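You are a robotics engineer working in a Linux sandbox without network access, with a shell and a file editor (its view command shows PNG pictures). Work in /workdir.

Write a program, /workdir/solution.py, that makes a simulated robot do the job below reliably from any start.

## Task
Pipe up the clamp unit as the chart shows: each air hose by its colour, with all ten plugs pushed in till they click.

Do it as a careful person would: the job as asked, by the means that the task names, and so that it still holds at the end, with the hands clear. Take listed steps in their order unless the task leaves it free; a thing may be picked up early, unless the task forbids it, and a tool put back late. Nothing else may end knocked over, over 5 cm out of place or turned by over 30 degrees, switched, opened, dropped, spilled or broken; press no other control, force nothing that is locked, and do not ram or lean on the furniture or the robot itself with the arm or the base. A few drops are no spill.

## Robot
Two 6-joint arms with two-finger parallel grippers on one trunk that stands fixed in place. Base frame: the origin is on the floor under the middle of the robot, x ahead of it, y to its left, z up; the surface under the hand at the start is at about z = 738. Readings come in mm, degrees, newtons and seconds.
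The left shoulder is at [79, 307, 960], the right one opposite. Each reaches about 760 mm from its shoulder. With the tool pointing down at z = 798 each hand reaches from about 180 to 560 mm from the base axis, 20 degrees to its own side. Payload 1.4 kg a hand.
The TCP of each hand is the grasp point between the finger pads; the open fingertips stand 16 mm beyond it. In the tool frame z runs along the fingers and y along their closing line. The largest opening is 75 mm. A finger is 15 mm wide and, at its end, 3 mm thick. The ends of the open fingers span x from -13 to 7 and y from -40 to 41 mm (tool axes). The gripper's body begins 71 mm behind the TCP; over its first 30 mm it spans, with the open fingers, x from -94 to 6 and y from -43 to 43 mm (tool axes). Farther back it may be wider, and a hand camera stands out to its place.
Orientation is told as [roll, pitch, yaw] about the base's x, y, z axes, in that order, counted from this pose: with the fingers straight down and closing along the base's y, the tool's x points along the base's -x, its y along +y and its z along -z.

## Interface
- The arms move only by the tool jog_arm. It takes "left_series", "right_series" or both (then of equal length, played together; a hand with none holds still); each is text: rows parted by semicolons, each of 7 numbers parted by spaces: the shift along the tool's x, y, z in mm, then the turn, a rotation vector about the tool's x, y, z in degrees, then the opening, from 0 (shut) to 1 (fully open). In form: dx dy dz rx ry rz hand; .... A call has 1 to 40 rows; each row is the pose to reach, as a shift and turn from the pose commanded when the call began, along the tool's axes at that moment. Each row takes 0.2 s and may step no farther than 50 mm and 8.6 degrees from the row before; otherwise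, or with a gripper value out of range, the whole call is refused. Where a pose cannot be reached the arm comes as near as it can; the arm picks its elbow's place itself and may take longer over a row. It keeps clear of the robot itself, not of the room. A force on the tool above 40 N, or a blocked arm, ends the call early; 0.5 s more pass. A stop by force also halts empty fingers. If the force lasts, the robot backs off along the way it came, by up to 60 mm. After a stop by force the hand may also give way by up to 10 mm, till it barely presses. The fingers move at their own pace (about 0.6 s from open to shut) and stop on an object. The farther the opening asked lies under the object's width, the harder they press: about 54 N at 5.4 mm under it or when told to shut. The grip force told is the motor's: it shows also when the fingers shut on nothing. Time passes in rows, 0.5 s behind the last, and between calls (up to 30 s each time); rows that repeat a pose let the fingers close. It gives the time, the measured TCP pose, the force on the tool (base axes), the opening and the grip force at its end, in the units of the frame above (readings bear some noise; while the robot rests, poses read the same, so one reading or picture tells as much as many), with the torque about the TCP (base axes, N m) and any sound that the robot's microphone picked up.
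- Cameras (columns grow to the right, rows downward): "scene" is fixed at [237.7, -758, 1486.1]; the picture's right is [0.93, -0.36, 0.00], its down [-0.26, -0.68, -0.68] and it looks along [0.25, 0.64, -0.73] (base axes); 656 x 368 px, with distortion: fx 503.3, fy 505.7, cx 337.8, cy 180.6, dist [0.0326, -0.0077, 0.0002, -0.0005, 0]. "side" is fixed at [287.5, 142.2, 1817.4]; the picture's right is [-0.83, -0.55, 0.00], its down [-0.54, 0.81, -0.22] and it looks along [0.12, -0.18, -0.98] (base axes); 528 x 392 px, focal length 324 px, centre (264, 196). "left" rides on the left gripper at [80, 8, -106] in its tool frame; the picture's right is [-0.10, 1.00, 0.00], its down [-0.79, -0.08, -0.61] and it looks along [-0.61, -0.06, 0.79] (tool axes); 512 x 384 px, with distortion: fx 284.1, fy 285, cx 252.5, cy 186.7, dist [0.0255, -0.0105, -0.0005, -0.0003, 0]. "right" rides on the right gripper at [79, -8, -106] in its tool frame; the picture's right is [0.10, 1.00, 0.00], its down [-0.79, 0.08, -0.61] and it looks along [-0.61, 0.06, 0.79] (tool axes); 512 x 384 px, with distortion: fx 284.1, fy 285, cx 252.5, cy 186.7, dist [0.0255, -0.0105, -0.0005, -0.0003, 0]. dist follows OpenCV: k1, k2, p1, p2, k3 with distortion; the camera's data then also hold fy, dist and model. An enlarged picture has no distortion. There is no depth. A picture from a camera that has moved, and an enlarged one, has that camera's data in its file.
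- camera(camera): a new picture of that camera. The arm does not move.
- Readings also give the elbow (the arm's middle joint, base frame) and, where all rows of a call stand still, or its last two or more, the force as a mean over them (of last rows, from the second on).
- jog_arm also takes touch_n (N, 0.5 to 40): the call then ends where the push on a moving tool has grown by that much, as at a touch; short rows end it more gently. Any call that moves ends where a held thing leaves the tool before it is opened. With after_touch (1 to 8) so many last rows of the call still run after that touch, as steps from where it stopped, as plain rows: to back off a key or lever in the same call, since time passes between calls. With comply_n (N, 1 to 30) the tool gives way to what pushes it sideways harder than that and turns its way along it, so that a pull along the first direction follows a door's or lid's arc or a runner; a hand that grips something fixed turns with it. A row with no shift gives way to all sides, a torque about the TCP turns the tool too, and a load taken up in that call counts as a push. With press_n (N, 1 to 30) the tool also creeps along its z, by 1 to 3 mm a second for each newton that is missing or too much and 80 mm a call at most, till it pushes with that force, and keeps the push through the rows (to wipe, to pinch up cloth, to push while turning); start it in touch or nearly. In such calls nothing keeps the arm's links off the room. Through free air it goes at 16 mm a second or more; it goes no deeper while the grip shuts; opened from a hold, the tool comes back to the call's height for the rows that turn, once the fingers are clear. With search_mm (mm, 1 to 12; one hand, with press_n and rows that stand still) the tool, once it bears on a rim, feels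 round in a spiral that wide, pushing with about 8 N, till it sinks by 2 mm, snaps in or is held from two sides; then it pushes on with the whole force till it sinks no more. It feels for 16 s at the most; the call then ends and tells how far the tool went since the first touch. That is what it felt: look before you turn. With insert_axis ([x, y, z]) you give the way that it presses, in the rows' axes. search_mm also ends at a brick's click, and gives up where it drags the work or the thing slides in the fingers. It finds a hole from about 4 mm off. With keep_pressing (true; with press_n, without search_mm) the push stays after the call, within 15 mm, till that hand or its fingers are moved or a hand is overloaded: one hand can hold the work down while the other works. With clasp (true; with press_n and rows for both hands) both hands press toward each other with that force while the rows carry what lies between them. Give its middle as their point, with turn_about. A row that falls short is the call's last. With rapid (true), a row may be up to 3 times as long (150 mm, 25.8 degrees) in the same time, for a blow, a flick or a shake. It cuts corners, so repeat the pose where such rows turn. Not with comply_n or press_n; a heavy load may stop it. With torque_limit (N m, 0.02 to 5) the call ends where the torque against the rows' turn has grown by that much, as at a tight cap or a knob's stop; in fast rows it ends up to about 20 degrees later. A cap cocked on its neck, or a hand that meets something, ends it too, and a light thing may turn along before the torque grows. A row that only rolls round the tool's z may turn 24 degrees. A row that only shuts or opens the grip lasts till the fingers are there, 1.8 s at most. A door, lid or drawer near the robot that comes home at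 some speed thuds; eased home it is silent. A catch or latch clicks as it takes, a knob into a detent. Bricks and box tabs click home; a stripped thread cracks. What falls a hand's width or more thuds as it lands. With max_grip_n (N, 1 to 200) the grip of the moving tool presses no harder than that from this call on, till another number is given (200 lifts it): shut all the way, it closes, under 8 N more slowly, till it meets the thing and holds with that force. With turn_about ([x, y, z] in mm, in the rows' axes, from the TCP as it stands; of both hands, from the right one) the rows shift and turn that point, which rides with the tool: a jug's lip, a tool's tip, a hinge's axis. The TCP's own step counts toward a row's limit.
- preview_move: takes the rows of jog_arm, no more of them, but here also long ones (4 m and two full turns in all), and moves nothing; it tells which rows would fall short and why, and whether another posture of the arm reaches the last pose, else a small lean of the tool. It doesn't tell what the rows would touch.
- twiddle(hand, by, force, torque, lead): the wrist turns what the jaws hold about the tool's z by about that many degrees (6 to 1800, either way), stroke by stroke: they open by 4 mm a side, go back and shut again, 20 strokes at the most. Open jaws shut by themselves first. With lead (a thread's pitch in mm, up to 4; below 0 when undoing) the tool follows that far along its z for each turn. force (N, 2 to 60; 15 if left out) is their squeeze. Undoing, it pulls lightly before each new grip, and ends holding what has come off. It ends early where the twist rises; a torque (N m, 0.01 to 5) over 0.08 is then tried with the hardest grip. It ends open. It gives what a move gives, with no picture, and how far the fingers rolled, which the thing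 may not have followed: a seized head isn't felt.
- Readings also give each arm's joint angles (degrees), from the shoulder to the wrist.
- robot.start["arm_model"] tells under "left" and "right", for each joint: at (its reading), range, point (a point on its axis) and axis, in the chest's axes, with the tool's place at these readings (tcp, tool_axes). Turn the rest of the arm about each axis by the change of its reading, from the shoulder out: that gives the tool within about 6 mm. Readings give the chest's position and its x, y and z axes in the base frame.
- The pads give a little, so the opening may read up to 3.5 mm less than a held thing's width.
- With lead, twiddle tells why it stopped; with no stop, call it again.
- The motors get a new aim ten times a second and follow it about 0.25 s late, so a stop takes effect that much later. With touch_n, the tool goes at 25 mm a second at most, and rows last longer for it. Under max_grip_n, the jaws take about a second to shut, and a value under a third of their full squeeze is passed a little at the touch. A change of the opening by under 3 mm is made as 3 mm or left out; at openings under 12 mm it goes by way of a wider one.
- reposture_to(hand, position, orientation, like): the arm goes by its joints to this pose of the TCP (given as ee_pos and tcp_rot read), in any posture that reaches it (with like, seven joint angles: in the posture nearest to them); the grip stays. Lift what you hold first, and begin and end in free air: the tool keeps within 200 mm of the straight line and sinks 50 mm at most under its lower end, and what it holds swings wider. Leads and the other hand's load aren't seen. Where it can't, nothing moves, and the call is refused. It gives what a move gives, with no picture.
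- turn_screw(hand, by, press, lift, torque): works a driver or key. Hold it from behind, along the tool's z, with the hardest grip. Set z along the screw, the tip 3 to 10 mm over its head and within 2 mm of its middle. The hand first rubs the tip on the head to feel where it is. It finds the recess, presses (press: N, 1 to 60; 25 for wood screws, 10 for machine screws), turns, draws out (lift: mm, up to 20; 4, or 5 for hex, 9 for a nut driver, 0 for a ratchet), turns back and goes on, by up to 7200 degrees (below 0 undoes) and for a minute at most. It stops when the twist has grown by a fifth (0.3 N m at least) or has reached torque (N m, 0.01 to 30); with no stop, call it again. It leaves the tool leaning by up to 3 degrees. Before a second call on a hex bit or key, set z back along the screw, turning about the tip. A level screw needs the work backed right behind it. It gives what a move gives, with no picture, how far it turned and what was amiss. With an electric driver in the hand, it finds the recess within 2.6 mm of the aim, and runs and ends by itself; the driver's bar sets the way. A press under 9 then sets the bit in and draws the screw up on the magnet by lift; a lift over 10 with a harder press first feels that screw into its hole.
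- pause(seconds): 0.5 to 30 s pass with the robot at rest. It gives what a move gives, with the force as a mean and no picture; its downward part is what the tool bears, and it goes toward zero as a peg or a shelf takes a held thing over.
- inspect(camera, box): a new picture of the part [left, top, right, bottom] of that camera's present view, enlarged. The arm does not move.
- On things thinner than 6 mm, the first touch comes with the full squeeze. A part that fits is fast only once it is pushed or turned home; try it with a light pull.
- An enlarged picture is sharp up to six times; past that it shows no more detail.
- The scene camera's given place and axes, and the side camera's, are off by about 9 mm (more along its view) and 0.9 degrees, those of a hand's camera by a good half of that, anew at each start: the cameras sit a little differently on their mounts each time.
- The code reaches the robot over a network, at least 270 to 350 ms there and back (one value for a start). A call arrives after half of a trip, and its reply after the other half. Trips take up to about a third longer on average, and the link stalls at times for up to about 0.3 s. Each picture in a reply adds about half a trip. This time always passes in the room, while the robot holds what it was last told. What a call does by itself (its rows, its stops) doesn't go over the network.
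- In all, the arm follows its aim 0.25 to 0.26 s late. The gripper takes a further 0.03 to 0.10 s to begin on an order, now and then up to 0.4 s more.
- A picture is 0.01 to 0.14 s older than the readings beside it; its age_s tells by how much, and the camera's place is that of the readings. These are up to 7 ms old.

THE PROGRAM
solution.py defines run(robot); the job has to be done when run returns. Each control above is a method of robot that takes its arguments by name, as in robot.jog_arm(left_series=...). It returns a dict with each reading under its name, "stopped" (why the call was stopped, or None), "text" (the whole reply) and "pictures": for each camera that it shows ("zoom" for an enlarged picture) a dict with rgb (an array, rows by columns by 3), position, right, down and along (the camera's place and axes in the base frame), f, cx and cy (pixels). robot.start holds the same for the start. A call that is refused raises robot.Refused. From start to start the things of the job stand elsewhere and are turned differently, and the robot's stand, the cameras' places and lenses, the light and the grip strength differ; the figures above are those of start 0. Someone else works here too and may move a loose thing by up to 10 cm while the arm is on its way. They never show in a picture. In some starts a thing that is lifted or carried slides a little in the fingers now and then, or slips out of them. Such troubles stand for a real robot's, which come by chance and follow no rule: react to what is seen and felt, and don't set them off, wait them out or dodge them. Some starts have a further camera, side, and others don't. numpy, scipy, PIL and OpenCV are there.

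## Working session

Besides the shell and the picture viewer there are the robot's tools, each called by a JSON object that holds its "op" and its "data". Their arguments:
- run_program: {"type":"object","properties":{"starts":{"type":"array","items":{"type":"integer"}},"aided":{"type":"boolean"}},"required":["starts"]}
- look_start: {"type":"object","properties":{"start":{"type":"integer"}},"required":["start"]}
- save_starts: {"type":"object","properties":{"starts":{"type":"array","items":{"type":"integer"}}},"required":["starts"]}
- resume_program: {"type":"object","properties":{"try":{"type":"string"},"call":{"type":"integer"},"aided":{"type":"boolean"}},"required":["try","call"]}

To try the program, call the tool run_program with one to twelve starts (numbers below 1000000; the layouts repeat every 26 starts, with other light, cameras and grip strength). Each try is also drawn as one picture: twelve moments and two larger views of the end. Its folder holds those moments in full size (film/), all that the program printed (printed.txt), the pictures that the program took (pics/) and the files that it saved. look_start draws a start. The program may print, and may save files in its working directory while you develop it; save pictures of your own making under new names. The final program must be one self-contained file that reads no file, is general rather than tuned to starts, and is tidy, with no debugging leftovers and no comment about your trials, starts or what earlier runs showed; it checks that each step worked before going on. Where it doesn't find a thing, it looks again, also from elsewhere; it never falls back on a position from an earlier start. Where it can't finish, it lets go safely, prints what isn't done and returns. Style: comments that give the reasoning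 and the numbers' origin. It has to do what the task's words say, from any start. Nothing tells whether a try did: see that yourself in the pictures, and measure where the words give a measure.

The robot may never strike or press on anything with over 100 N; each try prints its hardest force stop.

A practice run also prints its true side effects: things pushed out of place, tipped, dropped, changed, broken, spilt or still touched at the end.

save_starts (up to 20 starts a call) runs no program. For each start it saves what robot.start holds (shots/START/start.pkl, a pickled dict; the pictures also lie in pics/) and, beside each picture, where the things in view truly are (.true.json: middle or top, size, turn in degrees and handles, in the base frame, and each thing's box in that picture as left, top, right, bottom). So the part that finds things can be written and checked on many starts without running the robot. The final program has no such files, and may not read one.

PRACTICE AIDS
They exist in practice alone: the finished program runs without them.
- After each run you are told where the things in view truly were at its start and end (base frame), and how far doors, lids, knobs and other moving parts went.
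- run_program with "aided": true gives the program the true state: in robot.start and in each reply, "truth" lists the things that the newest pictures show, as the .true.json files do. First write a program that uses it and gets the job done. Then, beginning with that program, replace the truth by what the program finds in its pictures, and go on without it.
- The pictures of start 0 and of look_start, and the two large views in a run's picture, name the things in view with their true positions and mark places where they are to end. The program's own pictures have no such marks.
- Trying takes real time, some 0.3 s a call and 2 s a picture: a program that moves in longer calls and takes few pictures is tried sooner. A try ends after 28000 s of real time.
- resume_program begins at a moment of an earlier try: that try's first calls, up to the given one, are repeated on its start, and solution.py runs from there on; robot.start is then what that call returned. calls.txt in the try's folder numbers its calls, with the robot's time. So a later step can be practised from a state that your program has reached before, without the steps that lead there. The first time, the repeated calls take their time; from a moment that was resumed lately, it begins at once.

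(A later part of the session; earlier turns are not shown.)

```bash
cd /workdir; sed -n 421,830p src/h_*.py
```

```text
        if not (arm.move(stroke[:1], 0.2) and arm.move([*stroke[1:], rake.q[-1]], 0.25)):
            raise Trouble("the %s arm was stopped while it drew the %s hose" % (arm.side, rake.colour))

    def look_closely(self, arm, plug):
        """Measure a loose plug anew with the hand's camera. If it is gone, look round for it."""
        found = self.measure(arm, plug)
        if found.score < 0.48:
            if not port_of(plug):
                self.loose[plug.colour].remove(plug)
                self.scan(arm, [plug.colour], plug.p, 260)
                self.bend(plug.colour)
            raise Trouble("the %s plug is not seen where it was" % plug.colour)
        moved = norm(found.at(HOSE_END) - plug.at(HOSE_END)) > 15
        plug.p, plug.R, plug.score = found.p, found.R, found.score
        if moved or self.anchor(plug.colour):
            self.bend(plug.colour)

    def approach(self, grasp):
        """Bring the open hand near the plug. Gives the grasp as planned anew from there."""
        arm, plug = grasp.arm, grasp.plug
        self.park(self.arms[arm is self.arms[0]])
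        arm.opening = grasp.opening
        for _ in range(3):
            self.go(arm, grasp.above)
            self.look_closely(arm, plug)
            grasp = Grasp(self.obstacles(arm, plug), plug, grasp.holds, grasp.port, arm.q)
            if grasp.cost > IMPOSSIBLE:
                raise Trouble("the %s plug cannot be taken as it lies" % plug.colour)
            arm.opening = grasp.opening
            if abs(grasp.above - arm.q).max() < 12 and norm(arm.model.tool(grasp.above)[0] - arm.pose()[0]) < 14:
                break
        arm.move([grasp.q + 0.4 * (grasp.above - grasp.q)], 0.15)
        return grasp

    def take(self, grasp):
        """Steer the fingers round the plug, or round the hose behind it, by eye, and shut them."""
        arm, plug, axes = grasp.arm, grasp.plug, grasp.arm.model.tool(grasp.q)[1]
        pinch = grip_height(grasp.hold) > NECK
        # The depth between the pads matters most; across them, the fingers centre the plug.
        gauges = block_diag((axes @ grasp.hold.R).T / np.c_[[1.5, 3, 2 if grasp.port else 4]], np.eye(3) / 3)
        for tries in range(8):
            self.look_closely(arm, plug)
            p, R = arm.pose()
            if lies_flat(plug):
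                plug.R = frame_round(plug.axis * [1, 1, 0], plug.R[:, 0])
            spot = (plug.at(grip_height(grasp.hold)) - p) @ R
            miss = np.r_[R @ (spot - grasp.spot), turn_vector(axes @ R.T)]
            flees = norm(plug.p - grasp.place) > 12                     # the hand pushes it along: now or never
            if abs(gauges[:3] @ miss).max() < (3 if flees else 1 + tries / 4):
                break
            if flees or norm(miss[:3]) > 35 or tries == 7:
                raise Trouble("the fingers do not get round the %s plug" % plug.colour)
            if abs(spot[1]) > 6.5:                  # a finger would come down on it, so first line up from outside
                miss[:3] += 14 * way_out(axes)
            arm.steer(grasp.spot, miss, gauges)
        # Fingers that stand on the table have to follow it down as they shut. A hose is not to be crushed.
        lead = push_lead(arm, arm.q, GRIP_POINT, -1.5 * UP) * (grasp.grounded or pinch and lies_flat(plug))
        arm.grip(0, lead, max_grip_n=20 if pinch else 200)
        self.held = grasp.hold
        if pinch and arm.width < 1.5:
            raise Trouble("the fingers have missed the %s hose" % plug.colour)
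        if not pinch:
            self.check_hold(arm)

    def peeling(self, arm, q):
        """Postures on the arc that lifts a hose from q on, until it hangs free or, if begun, passes over the arches."""
        obstacles = self.obstacles(arm)
        p, R = arm.model.tool(q)
        along = R @ self.held.axis * [1, 1, 0]
        if self.anchor(self.held.colour):
            return [obstacles.nearly(p + on * along + up * UP, R, self.strain) for on, up in ((10, 50), (100, 140))]
        tip = np.zeros(3)
        if norm(along) < 0.3:                       # from an upright plug the hose might fall on the hand or the unit
            along, tip = heading(0), 55 * unit(np.cross(UP, R[:, 2]))
        return [obstacles.nearly(p + on * along + up * UP, turn(share * tip) @ R)
                for on, up, share in ((5, 80, 0), (45, 190, 0.5), (110, 300, 1))]

    def lay_down(self, arm, q):
        """Bring the held end of a hose down to this posture, so that the hose comes to lie straight."""
        held, way = self.held, self.peeling(arm, q)[::-1]
        self.go(arm, way[0], plug_balls(held), self.strain, 0.4)
        if not arm.move([*way[1:], q], 0.3) or arm.pose()[0][2] > arm.model.tool(q)[0][2] + 30:
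            raise Trouble("the %s hose could not be laid down" % held.colour)
        plug = held.out_of(*arm.pose())
        self.loose[held.colour] = [Plug(held.colour, plug.p, plug.R)]

    def put_down(self, grasp, targets):
        """Lay the hose in hand at the best of the targets that the arm gets to, or else back where it was taken."""
        arm = grasp.arm
        for _ in range(3):
            cost, q = laying(self.obstacles(arm, grasp.plug), grasp, self.held, *targets)
            if cost > IMPOSSIBLE:
                break
            try:
                return self.lay_down(arm, q)
            except Caught:
                raise
            except Trouble as trouble:
                print(trouble)
                plug = self.held.out_of(*arm.model.tool(q))
                self.setbacks += 2 * [(arm, plug.p, plug.R[:, 0])]
        return self.lay_down(arm, grasp.q + 0.1 * (grasp.above - grasp.q))

    def pull_out(self, arm):
        """Draw the held plug out of the port in which it may stand, no harder than it takes."""
        if port_of(self.held.out_of(*arm.pose())):
            self.lift(arm, 50)
        for k, force in enumerate(range(10, 35, 4)):
            if not port_of(self.held.out_of(*arm.pose())):
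                return
            self.press(arm, -force, 0.4 * (-1) ** k)
        self.press(arm, 0)
        raise Caught("the %s plug sticks in its port" % self.held.colour)

    def raise_hose(self, arm, high):
        """Lift what has been taken: a little, or clear of all other hoses."""
        colour = self.held.colour
        self.pull_out(arm)
        self.loose[colour] = []
        self.bend(colour)
        way = self.peeling(arm, arm.q)
        for part in (way[:1], way[1:])[:1 + high]:  # held fast, the hand pulls with a newton for some 6 mm
            if not arm.move(part, 0.3) or norm(arm.pose()[0] - arm.model.tool(part[-1])[0]) > 33:
                raise Caught("the %s hose does not come up" % colour)
        if arm.width < 1.5:
            raise Trouble("the fingers have lost the %s hose" % colour)

    def strain(self, places, axes):
        """A cost for tool poses on the way, which keeps a begun hose slack and a hanging one clear of the unit."""
        hold = self.held
        plugs, directions, anchor = places + axes @ hold.p, axes @ hold.axis, self.anchor(hold.colour)
        cost = 30 * np.minimum(0, directions[..., 2]) ** 2
        if anchor:
            way = seated_plug(hold.colour, anchor).at(HOSE_END + 30) - plugs - (HOSE_END + 30) * directions
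            apart = angle_between(np.cross(directions, -axes[..., 2]), np.cross(directions, way))
            return cost + np.maximum(0, norm(way) - 180) ** 2 / 50 + np.maximum(0, berth(hold) + 15 - apart) ** 2 / 50
        end = plugs + hanging_end(directions)       # from an upright plug it might swing round to any side
        over = np.maximum(0, UNIT_EDGE - end[..., 0])
        return (cost + np.maximum(0, 25 - angle_between(directions, UP)) / 2
                + (over ** 2 + np.maximum(0, 10 + np.minimum(over, 70) - end[..., 2]) ** 2) / 500)

    def lift(self, arm, height):
        p, R = arm.pose()
        q = arm.model.joints(p + height * UP, R)
        if not in_range(q, 1):                      # at the end of its reach the shoulder alone has to do
            q = arm.q + np.eye(6)[1] * height / arm.sweeps(GRIP_POINT)[1, 2]
        arm.move([q], 0.25)

    def check_hold(self, arm, ahead=0.0):
        """Measure the plug in the fingers anew. Gives the picture, which also shows that many mm ahead of its tip."""
        def prior(p, axis):
            return np.concatenate([(p - held.p) / [4, 2, 4], (axis - held.axis) / [0.2, 0.04, 0.2]], -1)

        held = self.held
        if not 12 < arm.width < 19:
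            raise Trouble("the fingers do not hold the %s plug: they are %.1f mm apart" % (held.colour, arm.width))
        view = arm.photo(held.out_of(*arm.pose()).at(-4 - ahead / 2), 48 + ahead)
        found = refit(view.moved(arm.model.camera_place, arm.model.camera_axes), held, prior)
        if found.score > min(0.55, max(0.4, held.score - 0.1)):         # else a hose hangs in front of the camera
            self.held = found
        return view

    # ----- Setting it in -----

    def choose_side(self, grasp, extra_cost):
        """Which of the SIDES of the port the hand is to lie on, for the plug as it is held."""
        held, port = self.held, grasp.port
        obstacles = self.obstacles(grasp.arm, seated_plug(held.colour, port))
        wound = winding(obstacles, held, (grasp.place, grasp.axis, grasp.side), (port_top(port), UP, SIDES))
        cost = np.where(wound < IMPOSSIBLE, setting(obstacles, held, port) + wound + extra_cost, np.inf)
        if np.isinf(cost.min()) or ((FINGER_CORNERS - held.p) @ held.axis).min() < COLLAR:
            raise Trouble("the %s plug cannot be set in as it is held" % held.colour)
        return cost.argmin()

    def carry(self, arm, port, side, way):
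        """Bring the held plug over the port. If a way is given, the free end is first set down that way from it."""
        held, foot = self.held, port_top(port) * [1, 1, 0]
        over = arm.model.joints(*tool_for(held, seated_plug(held.colour, port).p + 45 * UP, UP, side))
        keep_low = functools.partial(lifting, held)
        if way is not None:
            # The end has to bear on the table before the plug is turned upright, or the hose would swing round.
            obstacles = self.obstacles(arm, seated_plug(held.colour, port))
            low = leaning(obstacles, held, foot + 135 * way - 135 * UP, way, over)
            height = 10 + PORT_TOP * (foot[0] + LANDING * way[0] < UNIT_EDGE)
            high = leaning(obstacles, held, foot + (LANDING - 20) * way + height * UP, way, low)
            self.go(arm, high, plug_balls(held), self.strain, 0.35)
            self.go(arm, low, plug_balls(held), keep_low, 0.35)
            self.loose[held.colour] = [landed_plug(held.colour, port, foot + LANDING * way)]
        self.go(arm, over, plug_balls(held), self.strain if self.anchor(held.colour) else keep_low, 0.35)
        if norm(arm.pose()[0] - arm.model.tool(over)[0]) > 30:
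            raise Trouble("the %s hose holds the hand back" % held.colour)

    def sight_port(self, arm, port):
        """Measure plug and port in one picture. Gives the way from the tip to the port's mouth."""
        gap = self.held.out_of(*arm.pose()).at(TIP)[2] - PORT_TOP
        mouth, found = find_port(self.check_hold(arm, max(gap + 14, 4)), port_top(port))
        return (mouth if found > 0.35 else port_top(port)) - self.held.out_of(*arm.pose()).at(TIP)

    def aim(self, arm, port, offset):
        """Steer the arc on which the shoulder lowers the tip through the port's mouth, with the plug upright.

        Gives the shoulder's turn that puts the tip 3 mm deep."""
        for tries in range(9):
            miss = self.sight_port(arm, port) + offset
            miss = np.r_[miss, np.degrees(np.cross(arm.pose()[1] @ self.held.axis, UP))]
            fall = arm.sweeps(self.held.at(TIP))[1]
            off_arc = np.eye(6) - np.outer(fall / fall[2], np.eye(6)[2])
            gauges = np.vstack([off_arc[:2] / 0.6, off_arc[3:5] / 1.5, np.eye(6)[2] / 5])
            errors = norm((gauges[:4] @ miss).reshape(2, 2)) / [1, 1.3]
            if errors.max() < 1 + (tries / 6) ** 2 and -20 < miss[2] < -1:
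                return (miss[2] - 3) / fall[2]
            if tries > 2 and norm(miss[:3] + 6 * UP) > 14:
                break
            arm.steer(self.held.at(TIP), miss + 6 * fall / fall[2], gauges)
        raise Trouble("something keeps the %s plug from port %s" % (self.held.colour, port))

    def enter(self, arm, port, side):
        """Set the nipple into the port. One joint alone lowers it, whose arc friction cannot bend."""
        self.check_hold(arm)
        for ahead, aside in ((0, 0), (0, 0), (1.3, 0), (-1.3, 0), (0, 1), (0, -1), (2.5, 0), (-2.5, 0)):
            hover = arm.model.joints(*tool_for(self.held, port_top(port) + (9 - TIP) * UP, UP, side))
            if not in_range(hover, 0.5) or abs(hover - arm.q).max() > 30:
                raise Trouble("the %s plug has turned too far in the fingers" % self.held.colour)
            arm.move([hover], 0.15)
            drop = self.aim(arm, port, ahead * side + aside * np.cross(UP, side) - 0.7 * UP)
            arm.creep(np.eye(6)[1] * drop, free=False)
            self.press(arm, 4)
            miss = self.sight_port(arm, port)
            if miss[2] > 2 and norm(miss[:2]) < 4:
                return
        raise Trouble("the %s plug did not find port %s" % (self.held.colour, port))

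    def press(self, arm, force, rock=0.0):
        """Bear down on the plug with this force, as straight as the room allows, and rock it sideways (in N m)."""
        for askance in np.linspace(0, 0.24, 13):
            lead, room = bear_down(arm, arm.q, self.held, force, askance)
            if room > 7:
                break
        _, R, _, axes = forward(arm.sign, arm.q)
        sway = rock * np.clip(room / 14, 0, 1) * axes @ unit(R[:, 2] * [1, 1, 0]) / STIFFNESS
        commands = arm.q + lead + np.outer(np.linspace(-1, 1, 7 if rock else 4), sway)
        excess = overreach(arm, arm.q, commands).max()
        if excess > 1.4 or room < -2:
            return False
        if excess < 1:
            return arm.play(arm.spaced(commands, 0.4))
        return arm.play(arm.spaced([commands[-2], arm.q + 0.8 * lead / excess]))    # too short to count as blocked

    def push(self, arm, port):
        """Push ever harder until the plug snaps in, then ease off so that the arm does not spring.

        Friction in the wrist can hold the plug askew, so that it binds: a stubborn one is rocked."""
        self.sounds.discard("snap")
        refusals = 0
        for k, force in enumerate((8, 12, 16, 19, 21, 23, 25, 27, 29, 31, 34)):
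            refusals += not self.press(arm, force, 0.4 * (-1) ** k * (force > 20))
            if "snap" in self.sounds or refusals == 3:
                break
        if force < 20:                              # the latch takes up to 3 mm before the plug is home
            self.press(arm, 19)
        for share in (0.35, 0.1, 0):
            self.press(arm, share * force)
        depth = self.sight_port(arm, port)[2]       # 13 mm when it is home
        if depth < (9.5 if "snap" in self.sounds else 12):
            raise Trouble("the %s plug did not click in port %s" % (self.held.colour, port))

    def set_in(self, grasp):
        """Take the held plug to its port and push it home, from another side if need be."""
        arm, colour, port = grasp.arm, grasp.colour, grasp.port
        _, extra_cost, ways = (0, 0, None) if self.anchor(colour) else self.landings(colour, port)
        self.choose_side(grasp, extra_cost)         # a hold that is of no use is best given up before the lift
        self.raise_hose(arm, high=ways is not None)
        for _ in range(3):
            self.check_hold(arm)
            k = self.choose_side(grasp, extra_cost)
            try:
                self.carry(arm, port, SIDES[k], None if ways is None or self.loose[colour] else ways[k])
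                self.enter(arm, port, SIDES[k])
                self.push(arm, port)
                self.seated.add(port)
                return
            except Trouble as trouble:
                self.setbacks.append((arm, port_top(port), SIDES[k]))
                if isinstance(trouble, Caught):
                    raise
                print(trouble)
                self.pull_out(arm)
        raise Trouble("the %s plug does not go into port %s" % (colour, port))

    def let_go(self, arm):
        """Open the fingers and draw them off the plug."""
        arm.grip(max(arm.opening, arm.width + 15))
        p, R = arm.pose()
        ways = unit(np.array([-R[:, 2] + 0.3 * UP, way_out(R), UP]))
        q = arm.model.joints(p + 45 * ways, np.tile(R, (3, 1, 1)))
        cost = self.obstacles(arm).unease(q, OPENING) + [0, 10, 40]
        if np.isfinite(cost.min()):
            arm.move([q[cost.argmin()]], 0.3)

    def handle(self, grasp, targets=None):
        """Take a hose and set its plug in. If it has no port to go to, or fails to, lay it down for a better start."""
        arm, colour, attempt = grasp.arm, grasp.colour, (grasp.arm, grasp.place, grasp.side)
        try:
            grasp = self.approach(grasp)
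            self.take(grasp)
            if grasp.port:
                self.set_in(grasp)
            else:
                self.raise_hose(arm, high=True)
                self.put_down(grasp, targets)
        except Trouble as trouble:
            print(trouble)
            self.setbacks.append(attempt)
            lifted = self.held and arm.width > 1.5 and grasp.plug not in self.loose[colour]
            if lifted and grasp.port and not isinstance(trouble, Caught):
                self.loose[colour] = []
                self.put_down(grasp, self.targets(colour))
        finally:
            if self.held and port_of(self.held.out_of(*arm.pose())):
                self.note(self.held.out_of(*arm.pose()))
            self.held = None
            self.bend(colour)
            self.let_go(arm)

    def step(self, option):
        colour = option.colour
        self.tries[type(option), colour] += 1
        if isinstance(option, Grasp):
            print("taking the %s hose to port %s with the %s arm" % (colour, option.port, option.arm.side))
            self.handle(option)
        elif isinstance(option, Shift):
            print("shifting the %s hose with the %s arm" % (colour, option.arm.side))
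            self.handle(option.grasp, option.targets)
        elif isinstance(option, Rake):
            print("drawing the %s hose nearer with the %s arm" % (colour, option.arm.side))
            self.setbacks.append((option.arm, option.place, option.side))   # counts if the hose stays put
            self.fetch(option)
        else:
            print("beginning the %s hose afresh" % colour)
            self.strike_off(colour, self.anchor(colour))

    def strike_off(self, colour, port):
        """From now on this plug counts as a loose one that stands in its port."""
        self.seated.remove(port)
        self.loose[colour].append(seated_plug(colour, port))
        self.tries.clear()

    def check_seats(self):
        """Strike off each port that a fixed camera sees empty, or whose plug it sees standing high."""
        for colour in CHART:
            for port in self.seated & set(CHART[colour]):
                views = [watcher.photo(port_top(port) + 10 * UP, 70) for watcher in self.watchers if watcher.marks_seen]
                if any(is_open(view, port) for view in views) or stands_high(views, seated_plug(colour, port)):
                    print("the %s plug has come out of port %s" % (colour, port))
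                    self.strike_off(colour, port)

    def work(self):
        """Look, choose and act, until all plugs are in or 24 rounds in a row have got no farther."""
        self.prepare()
        wanted, most, idle = list(CHART), 0, 0
        while idle < 24:
            try:
                for arm in self.arms:
                    self.park(arm)
                if "pop" in self.sounds or len(self.seated) == len(PORTS):
                    self.sounds.clear()
                    self.check_seats()
                if len(self.seated) == len(PORTS):
                    return
                self.survey(wanted)
                option = self.choose()
                wanted = [option.colour] if option else list(CHART)
                if option is None:
                    idle += 3
                    del self.setbacks[::2]          # what has failed once is now worth another try
                    raise Trouble("no plug is found within reach")
                self.step(option)
            except Trouble as trouble:
                print(trouble)
            idle += 1
            if len(self.seated) > most:
                most, idle = len(self.seated), 0
                self.tries.clear()

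    def finish(self):
        for arm in self.arms:
            try:
                self.park(arm)
            except Trouble as trouble:
                print(trouble)
        left = ["%s into %s" % (colour, port) for colour in CHART for port in CHART[colour] if port not in self.seated]
        print("not done: " + ", ".join(left) if left else "all ten plugs have clicked in")


def run(robot):
    job = Job(robot)
    try:
        job.work()
    except Trouble as trouble:
        print(trouble)
    finally:
        job.finish()
```

```bash
cd /workdir; cat src/f_*.py
```

```text
# ---------------------------------------------------------------------------
# What stands in the way, and paths round it.
# ---------------------------------------------------------------------------
# Boxes in the unit's frame, as lowest and highest corner.
FIXTURES = np.array([
    [[-95, -405, -300], [700, 1500, 0]],            # the tables
    [[-50, -295, 0], [118, 295, PLATE_TOP]],
    [[-40, -146, 0], [20, 146, BLOCK_TOP]],         # manifold and its coils
    [[54, -58, 0], [108, 58, BLOCK_TOP]],           # regulator
    [[42, 118, 0], [95, 280, BLOCK_TOP]],           # clamp cylinder
    [[42, -280, 0], [95, -118, BLOCK_TOP]],         # feed cylinder
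    [[-900, -1200, -300], [700, -590, 110]],        # the lathe to the right: bed
    [[300, -1200, -300], [900, -490, 420]],         # and headstock
    [[55, 475, 0], [300, 900, 55]],                 # parts on the table to the left
    [[300, 560, 0], [700, 1100, 300]],              # and their chart
], float)
CHART_FOOT, CHART_NORMAL, CHART_HALF_WIDTH, CHART_HEIGHT = 345.0, unit([-0.83, 0, 0.56]), 225.0, 265.0
# The robot's own deck and trunk, in the base frame.
OWN_BODY = np.array([[[-300, -427, 792], [150, 427, 851]], [[-300, -100, 792], [-15, 100, 1600]]], float)
BODY_GAP = 14.0                                     # the robot refuses to come nearer to itself
LANDING, LANDED_HEIGHT = 225.0, 21.0                # where the free end of a begun hose rests, from its port


def hand_balls(opening):
    """Balls (x, y, z, radius) that fill the hand, in the tool frame; carved from pictures of it.

    A finger is a triangular plate, whose long back edge runs beside the hose of a held plug."""
    balls = [(-44, 0, -115, 30), (-74, 0, -104, 17), (-82, 0, -80, 12), (-6, 0, -80, 12),
             (5, 0, -123, 8), (25, 0, -123, 8), (45, 0, -123, 8), (63, 0, -123, 8)]     # with the camera's stalk
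    for side in (-1, 1):
        balls += [(x, side * (opening / 2 + r - 1.5), z, r) for x, z, r in (
            (-3, -30, 10), (2, -5, 6.5), (4, 13, 3), (-3.5, 13, 3), (-12.5, 6, 3.5), (-22, -2.5, 5),
            (-32, -13, 6.5), (-43, -24.5, 8), (-56, -36.5, 10), (-71, -49, 11.5), (-83, -60, 13))]
        balls += [(x, side * 31, z, 12) for x, z in ((-6, -62), (-44, -62), (-6, -82), (-82, -80))]
    return np.array(balls, float)


def box_distance(points, boxes):
    outside = np.maximum(boxes[..., 0, :] - points, points - boxes[..., 1, :])
    return norm(np.maximum(outside, 0)) + np.minimum(outside.max(-1), 0)


def ball_distance(points, balls):
    """From each point to the nearest of the balls."""
    if len(balls) == 0:
        return np.full(points.shape[:-1], 1e3)
    flat, centres = points.reshape(-1, 3).astype(np.float32), balls[:, :3].astype(np.float32)
    squares = (flat ** 2).sum(1)[:, None] - 2 * flat @ centres.T + (centres ** 2).sum(1)
    return (np.sqrt(np.maximum(squares, 0)) - balls[:, 3].astype(np.float32)).min(1).reshape(points.shape[:-1])


def as_balls(points, radius):
    points = np.reshape(points, (-1, 3))
    return np.c_[points, np.full(len(points), radius)]


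def arm_balls(arm, q, opening):
    """Centres (base frame) and radii of balls that fill the arm from the elbow on."""
    p, R, points, axes = forward(arm.sign, q)
    elbow, wrist, knuckle = (points[..., i, :] for i in (2, 3, 4))
    camera = arm.model.camera_place - 13 * arm.model.camera_axes[:, 2]
    hand = np.vstack([hand_balls(opening), [*camera, 17]])
    links = [(knuckle, 36), (knuckle - 58 * arm.sign * axes[..., 4, :], 40), (wrist, 48), (elbow, 55)]
    links += [(wrist + k * (elbow - wrist), 45) for k in (0.25, 0.5, 0.75)]
    centres = np.concatenate([p[..., None, :] + hand[:, :3] @ np.swapaxes(R, -1, -2),
                              np.stack([centre for centre, _ in links], -2)], -2)
    return centres, np.r_[hand[:, 3], [radius for _, radius in links]]


def self_clearance(arm, q, opening=30.0):
    """How far a commanded posture is from those that the robot refuses, in mm; 3 mm count as a degree."""
    centres, radii = arm_balls(arm, q, opening)
    post = np.hypot(centres[..., 0] - BASE_AXIS[0], abs(centres[..., 1]) + BASE_AXIS[1]) - 45
    post = np.maximum(post, centres[..., 2] - 1010)
    body = (np.minimum(box_distance(centres[..., None, :], OWN_BODY).min(-1), post) - radii).min(-1) - BODY_GAP
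    return np.minimum(body, 3 * np.minimum(q - JOINT_LOW, JOINT_HIGH - q).min(-1))


def fixture_distance(points):
    chart = np.maximum((points - [CHART_FOOT, 0, 0]) @ CHART_NORMAL,
                       np.maximum(abs(points[..., 1]) - CHART_HALF_WIDTH, points[..., 2] - CHART_HEIGHT))
    boxes = box_distance(points.astype(np.float32)[..., None, :], FIXTURES.astype(np.float32)).min(-1)
    return np.minimum(boxes, chart)


class Obstacles:
    """The surroundings of one arm. Hard things must be kept clear of; soft ones (hoses) should be."""

    def __init__(self, arm, other, hard, arches, strangers, own, anchor, setbacks):
        self.arm, self.setbacks = arm, setbacks
        self.anchor = anchor                        # the port in which the hose in hand already sits, or None
        centres, radii = arm_balls(other, other.q, FULL_OPENING)
        upper_arm = np.linspace(*forward(other.sign, other.q)[2][1:3], 4)
        self.hard = np.vstack([as_balls([port_top(name) - 9 * UP for name in PORTS], 11),
                               as_balls(KNOB - 14 * UP, 18),
                               np.c_[arm.model.to_unit(centres), radii + 30][radii > 8],
                               as_balls(arm.model.to_unit(np.vstack([upper_arm, centres[radii < 5]])), 60), *hard])
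        self.arches = as_balls(arches, HOSE_RADIUS)                     # finished hoses, in which the hand could catch
        self.strangers = np.vstack([np.zeros((0, 4)), *strangers])      # the hoses other than the one in hand
        self.soft = np.vstack([self.strangers, *own])

    def without_own(self):
        """The same, once the hose in hand has been lifted away."""
        then = copy.copy(self)
        then.soft = self.strangers
        return then

    def balls(self, q, opening, load=None):
        """Centres and radii of the arm's balls in each posture. load holds further ones in the tool frame."""
        model = self.arm.model
        centres, radii = arm_balls(self.arm, q + model.joint_error(q), opening)
        if load is None:
            return model.to_unit(centres), radii
        p, R = model.tool(q)
        carried = p[..., None, :] + load[:, :3] @ np.swapaxes(R, -1, -2)
        return np.concatenate([model.to_unit(centres), carried], -2), np.r_[radii, load[:, 3]]

    def ball_gaps(self, centres, radii):
        """From each ball to the hard things, to the soft ones and to the arches."""
        hard = np.minimum(fixture_distance(centres), ball_distance(centres, self.hard))
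        return np.array([hard, ball_distance(centres, self.soft), ball_distance(centres, self.arches)]) - radii

    def gaps(self, q, opening, load=None):
        return self.ball_gaps(*self.balls(q, opening, load)).min(-1)

    def unease(self, q, opening):
        """A cost for working in each posture: from tight room, a hidden plug and joints near their stops."""
        cost = np.full(len(q), np.inf)
        valid = in_range(q, 2.5)
        q = q[valid]
        centres, radii = self.balls(q, opening, as_balls(np.linspace(self.arm.model.camera_place, 0, 9)[1:-1], 0))
        gaps, solid = self.ball_gaps(centres, radii), radii > 0
        hard, soft, arches = gaps[..., solid]
        in_sight = gaps[..., ~solid].min((0, 2))
        firmness = np.interp((centres[..., 2] - radii)[:, solid], (20, 80), (15, 3))    # a hose in the air gives way
        bulk = np.interp(radii[solid], (5, 12), (0.1, 1))               # the fingertips are steered by eye
        own = self_clearance(self.arm, q, opening)
        cost[valid] = ((np.maximum(0, 10 - hard) ** 2 @ bulk) / 8 + 1e3 * np.maximum(0, -hard.min(1))
                       + np.clip(3 - soft, 0, 20).sum(1) + (firmness * np.clip(-soft, 0, 30)).max(1)
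                       + np.minimum(0, arches.min(1)) ** 2 + 3 * np.clip(7 - in_sight, 0, 12)
                       + (np.maximum(0, 12 - np.minimum(q - JOINT_LOW, JOINT_HIGH - q)) ** 2).sum(1) / 5
                       + np.maximum(0, 25 - own) ** 2 / 20 + 1e3 * np.maximum(0, 5 - own))
        return cost

    def nearly(self, p, R, extra_cost=None):
        """An easy posture in free air that comes near this pose."""
        noise = np.random.default_rng(0).normal(size=(1200, 6)) * np.linspace(0, 3, 1200)[:, None]
        places, axes = p + 30 * noise[:, :3], turn(10 * noise[:, 3:]) @ R
        q = self.arm.model.joints(places, axes)
        cost = self.unease(q, OPENING) + 5 * norm(noise) ** 2
        if extra_cost is not None:
            cost += extra_cost(places, axes)
        if cost.min() > IMPOSSIBLE:
            raise Trouble("no room for the %s arm to lift the hose" % self.arm.side)
        return q[cost.argmin()]

    def bad_luck(self, places, sides):
        """A cost for coming at places from these sides, if that has gone wrong before."""
        return sum((norm(where - places) < 25) * (20 + 40 * np.exp(-(angle_between(sides, side) / 20) ** 2))
                   for arm, where, side in self.setbacks if arm is self.arm)

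    def step_out(self, opening):
        """A posture 40 mm on, on the straight way that best leads the hand out from among the hoses, and that way."""
        rng = np.random.default_rng(len(self.setbacks))
        p, R = self.arm.pose()
        ways, turns = unit(rng.normal(size=(400, 3)) + UP), rng.normal(size=(400, 3)) / 12
        lengths = np.array([8, 16, 28, 40, 55, 70, 90])[:, None, None]
        q = self.arm.model.joints(p + lengths * ways, turn(lengths * turns) @ R)
        cost = self.unease(q.reshape(-1, 6), opening).reshape(len(lengths), -1)
        cost = (cost[:4].sum(0) + np.minimum(cost[4:], 300).sum(0) / 2 + 60 * norm(turns) - 30 * ways[:, 2]
                + 8 * self.bad_luck(p, ways))
        return (q[3, cost.argmin()], ways[cost.argmin()]) if np.isfinite(cost.min()) else (None, None)

    def path(self, start, goal, opening, load=None, extra_cost=None):
        """Joint waypoints from start to goal, the straight way bent at two places as needed."""
        arm, rng = self.arm, np.random.default_rng(len(self.setbacks))
        p, R = arm.model.tool(np.linspace(start, goal, 4))
        blend = np.stack([np.interp(1.5 - 1.5 * np.cos(np.linspace(0, np.pi, 34)), range(4), row) for row in np.eye(4)], 1)

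        def judge(bends):
            corners = np.concatenate([np.broadcast_to(start, (len(bends), 1, 6)), bends,
                                      np.broadcast_to(goal, (len(bends), 1, 6))], 1)
            q = blend @ corners
            hard, soft, arches = self.gaps(q, opening, load)
            own = self_clearance(arm, q, opening)
            places, axes = arm.model.tool(q)
            steps = norm(np.diff(places, axis=1)) + 1.5 * abs(np.diff(q, axis=1)).max(-1)
            # Friction takes the hand up to 20 mm off its path, so that much room is wanted.
            crowding = (np.maximum(0, 28 - hard) ** 2 / 25 + np.maximum(0, 22 - soft) ** 2 / 60
                        + np.maximum(0, 12 - arches) ** 2 / 5 + np.maximum(0, 18 - own) ** 2 / 20)
            if extra_cost is not None:
                crowding = crowding + extra_cost(places, axes)
            cost = (steps * (1 + (crowding[:, 1:] + crowding[:, :-1]) / 2)).sum(1)
            breach = sum(np.maximum(0, min(least, gap[0, [0, -1]].min() - leeway) - gap.min(1))
                         for gap, least, leeway in ((hard, 8, 1), (arches, -2, 4), (own, 4, 1)))
            return cost + 1e4 * (breach > 0) + 1e3 * breach, breach, cost / steps.sum(1).clip(1)

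        straight = np.linspace(start, goal, 4)[1:3]
        _, breach, excess = judge(straight[None])
        if breach[0] == 0 and excess[0] < 1.2:
            return [goal]
        seeds = [straight] + [arm.model.joints(p[pair] + lift * UP, R[pair])
                              for lift in (0, 40, 90, 150) for pair in ([1, 2], [0, 3], [0, 2], [1, 3])]
        bends = np.array([seed for seed in seeds if np.isfinite(seed).all()])
        for scatter in (14, 10, 7, 5, 3):
            best = bends[np.argsort(judge(bends)[0])[:5]]
            noise = rng.normal(size=(9, *best.shape)) * 0.6 + rng.normal(size=(9, len(best), 1, 6)) * 0.8
            bends = np.concatenate([best, *(best + scatter * noise * [0.6, 0.7, 0.9, 1.3, 1.3, 1.3])])
        cost, breach, _ = judge(bends)
        if breach[cost.argmin()] > 0:
            raise Trouble("no free way for the %s arm" % arm.side)
        return [*bends[cost.argmin()], goal]


def in_range(q, margin):
    return np.all((q > JOINT_LOW + margin) & (q < JOINT_HIGH - margin), -1)


def viewpoints(obstacles, target, distances):
    """Free postures with the target in the part of the picture above the fingers, and their sight lines."""
    model = obstacles.arm.model
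    roll, pitch, yaw, distance = grid(range(-45, 46, 15), range(-60, 46, 15), range(-180, 180, 20), distances)
    R = Rotation.from_euler("xyz", np.c_[roll, pitch, yaw], degrees=True).as_matrix() @ TOOL_DOWN
    sight = R @ model.camera_axes @ unit([0, -0.35, 1])
    q = model.joints(target - distance[:, None] * sight - R @ model.camera_place, R)
    keep = in_range(q, 5) & (sight[:, 2] < -0.3)
    q, sight = q[keep], sight[keep]
    hard, soft, _ = obstacles.gaps(q, 10.0)
    keep = (hard > 30) & (soft > 15) & (self_clearance(obstacles.arm, q) > 14)
    return q[keep], sight[keep]


def count_marks(arm, q):
    """How many of the unit's marks the hand camera would see well from each posture."""
    p, R = arm.model.camera(q)
    sight = unit(MARKS - p[:, None])
    local = sight @ R
    right, down = np.moveaxis(local[..., :2] / np.maximum(local[..., 2:], 0.01), -1, 0)
    clear_of_hand = down < np.minimum(0.3, 1.3 * abs(right) - 0.25)
    return np.sum((abs(right) < 0.78) & (down > -0.55) & clear_of_hand & (sight[..., 2] < -0.55), 1)


def hose_curve(a, b):
    """Points along the hose between two plugs: a Bezier curve of the hose's length."""
    t = np.linspace(0, 1, 41)[:, None]
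    handle = np.linspace(10, 300, 30)[:, None, None]
    curves = (a.at(HOSE_END) * (1 + 2 * t) * (1 - t) ** 2 + b.at(HOSE_END) * (3 - 2 * t) * t ** 2
              + 3 * handle * t * (1 - t) * (a.axis * (1 - t) + b.axis * t))
    curves[..., 2] = np.maximum(curves[..., 2], HOSE_RADIUS)
    return curves[abs(norm(np.diff(curves, axis=1)).sum(1) - HOSE_LENGTH).argmin()]


def trace_hose(view, colour, curve):
    """Shift the points of a guessed curve sideways onto the smoothest line of the hose's colour."""
    offsets = np.arange(-60, 61, 2.0)
    points = curve[:, None] + offsets[:, None] * unit(np.cross(UP, np.gradient(curve, axis=0)))[:, None]
    pixels = view.project(points)
    gain = lookup(blur(tint(view, colour), 1), pixels) * view.shows(pixels) - abs(offsets) / 600
    bends = (offsets[:, None] - offsets) ** 2 / 80
    total, links = -offsets ** 2 / 20, []
    for row in gain[1:]:
        links.append((total - bends).argmax(1))
        total = (total - bends).max(1) + row
    chosen = [(total - offsets ** 2 / 20).argmax()]
    for link in links[::-1]:
        chosen.append(link[chosen[-1]])
    return points[np.arange(len(curve)), chosen[::-1]]


def lies_under(view, colour, hose, other):
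    """Whether a hose loses its colour where the other crosses it. Each is given by its two plugs and its curve."""
    def middle_line(a, b, curve, start):
        corners = np.vstack([a.at(np.linspace(start, HOSE_END, 6)), curve, b.at(np.linspace(HOSE_END, start, 6))])
        return view.project(np.linspace(corners[:-1], corners[1:], 8).reshape(-1, 3))

    line, across = middle_line(*hose, BODY + 3), middle_line(*other, TIP)
    crossing = line[norm(line[:, None] - across).min(1) < 2 * view.f / norm(hose[0].p - view.p)]
    return len(crossing) > 0 and np.percentile(lookup(tint(view, colour), crossing), 30) < 0.5


def plug_balls(plug):
    return np.c_[plug.at(np.array([-21, -6, 1, 8, 20])), [4, 9, 9, 9, 5]]


def port_of(plug):
    """The port in which this plug stands, home or not, or None."""
    return next((port for port in CHART[plug.colour]
                 if plug.axis[2] > 0.9 and norm(plug.at(TIP + 4) - port_top(port)) < 13), None)


def seated_plug(colour, port):
    return Plug(colour, port_top(port) - COLLAR * UP, np.eye(3), 1.0)


def landed_plug(colour, port, place):
    """The free end of a hose that sits in this port. It stands on its tip, a degree flatter for each mm farther off."""
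    outward = (place - port_top(port)) * [1, 1, 0]
    tilt = np.radians(np.clip(45 + norm(outward) - LANDING, 25, 58))
    return Plug(colour, np.r_[place[:2], LANDED_HEIGHT], frame_round(UP - np.tan(tilt) * unit(outward), UP))


def spot_end(view, colour, port):
    """The free end of a hose that sits in this port, or None. Seen from behind, it is a mere blob of its colour."""
    angle, distance = grid(np.arange(-125, 125, 0.6), np.arange(-60, 55, 2.5) + LANDING)
    places = port_top(port) * [1, 1, 0] + distance[:, None] * heading(angle) + LANDED_HEIGHT * UP
    bodies = places + 5 * unit(UP - heading(angle))
    sight = unit(view.p - bodies)
    circle = heading(np.arange(0, 360, 20)) @ np.swapaxes(frame_round(sight, UP), 1, 2)
    core, rim, around = (lookup(tint(view, colour), view.project(bodies[:, None] + radius * circle)).mean(1)
                         for radius in (3, 6.5, 16))
    merit = ((core + 3 * rim) / 4 - around) * view.shows(view.project(bodies[:, None] + 16 * circle)).all(1)
    if colour == "black":                           # the unit's own corners would pass for it
        merit *= places[:, 0] > UNIT_EDGE
    for name, height in itertools.product(PORTS if colour == "yellow" else [port], (-10, 5, 20)):
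        merit *= norm(np.cross(port_top(name) + height * UP - bodies, sight)) > 12
    if merit.max() > 0.57:
        end = landed_plug(colour, port, places[merit.argmax()])
        return Plug(colour, end.p, end.R, 0.6)
```

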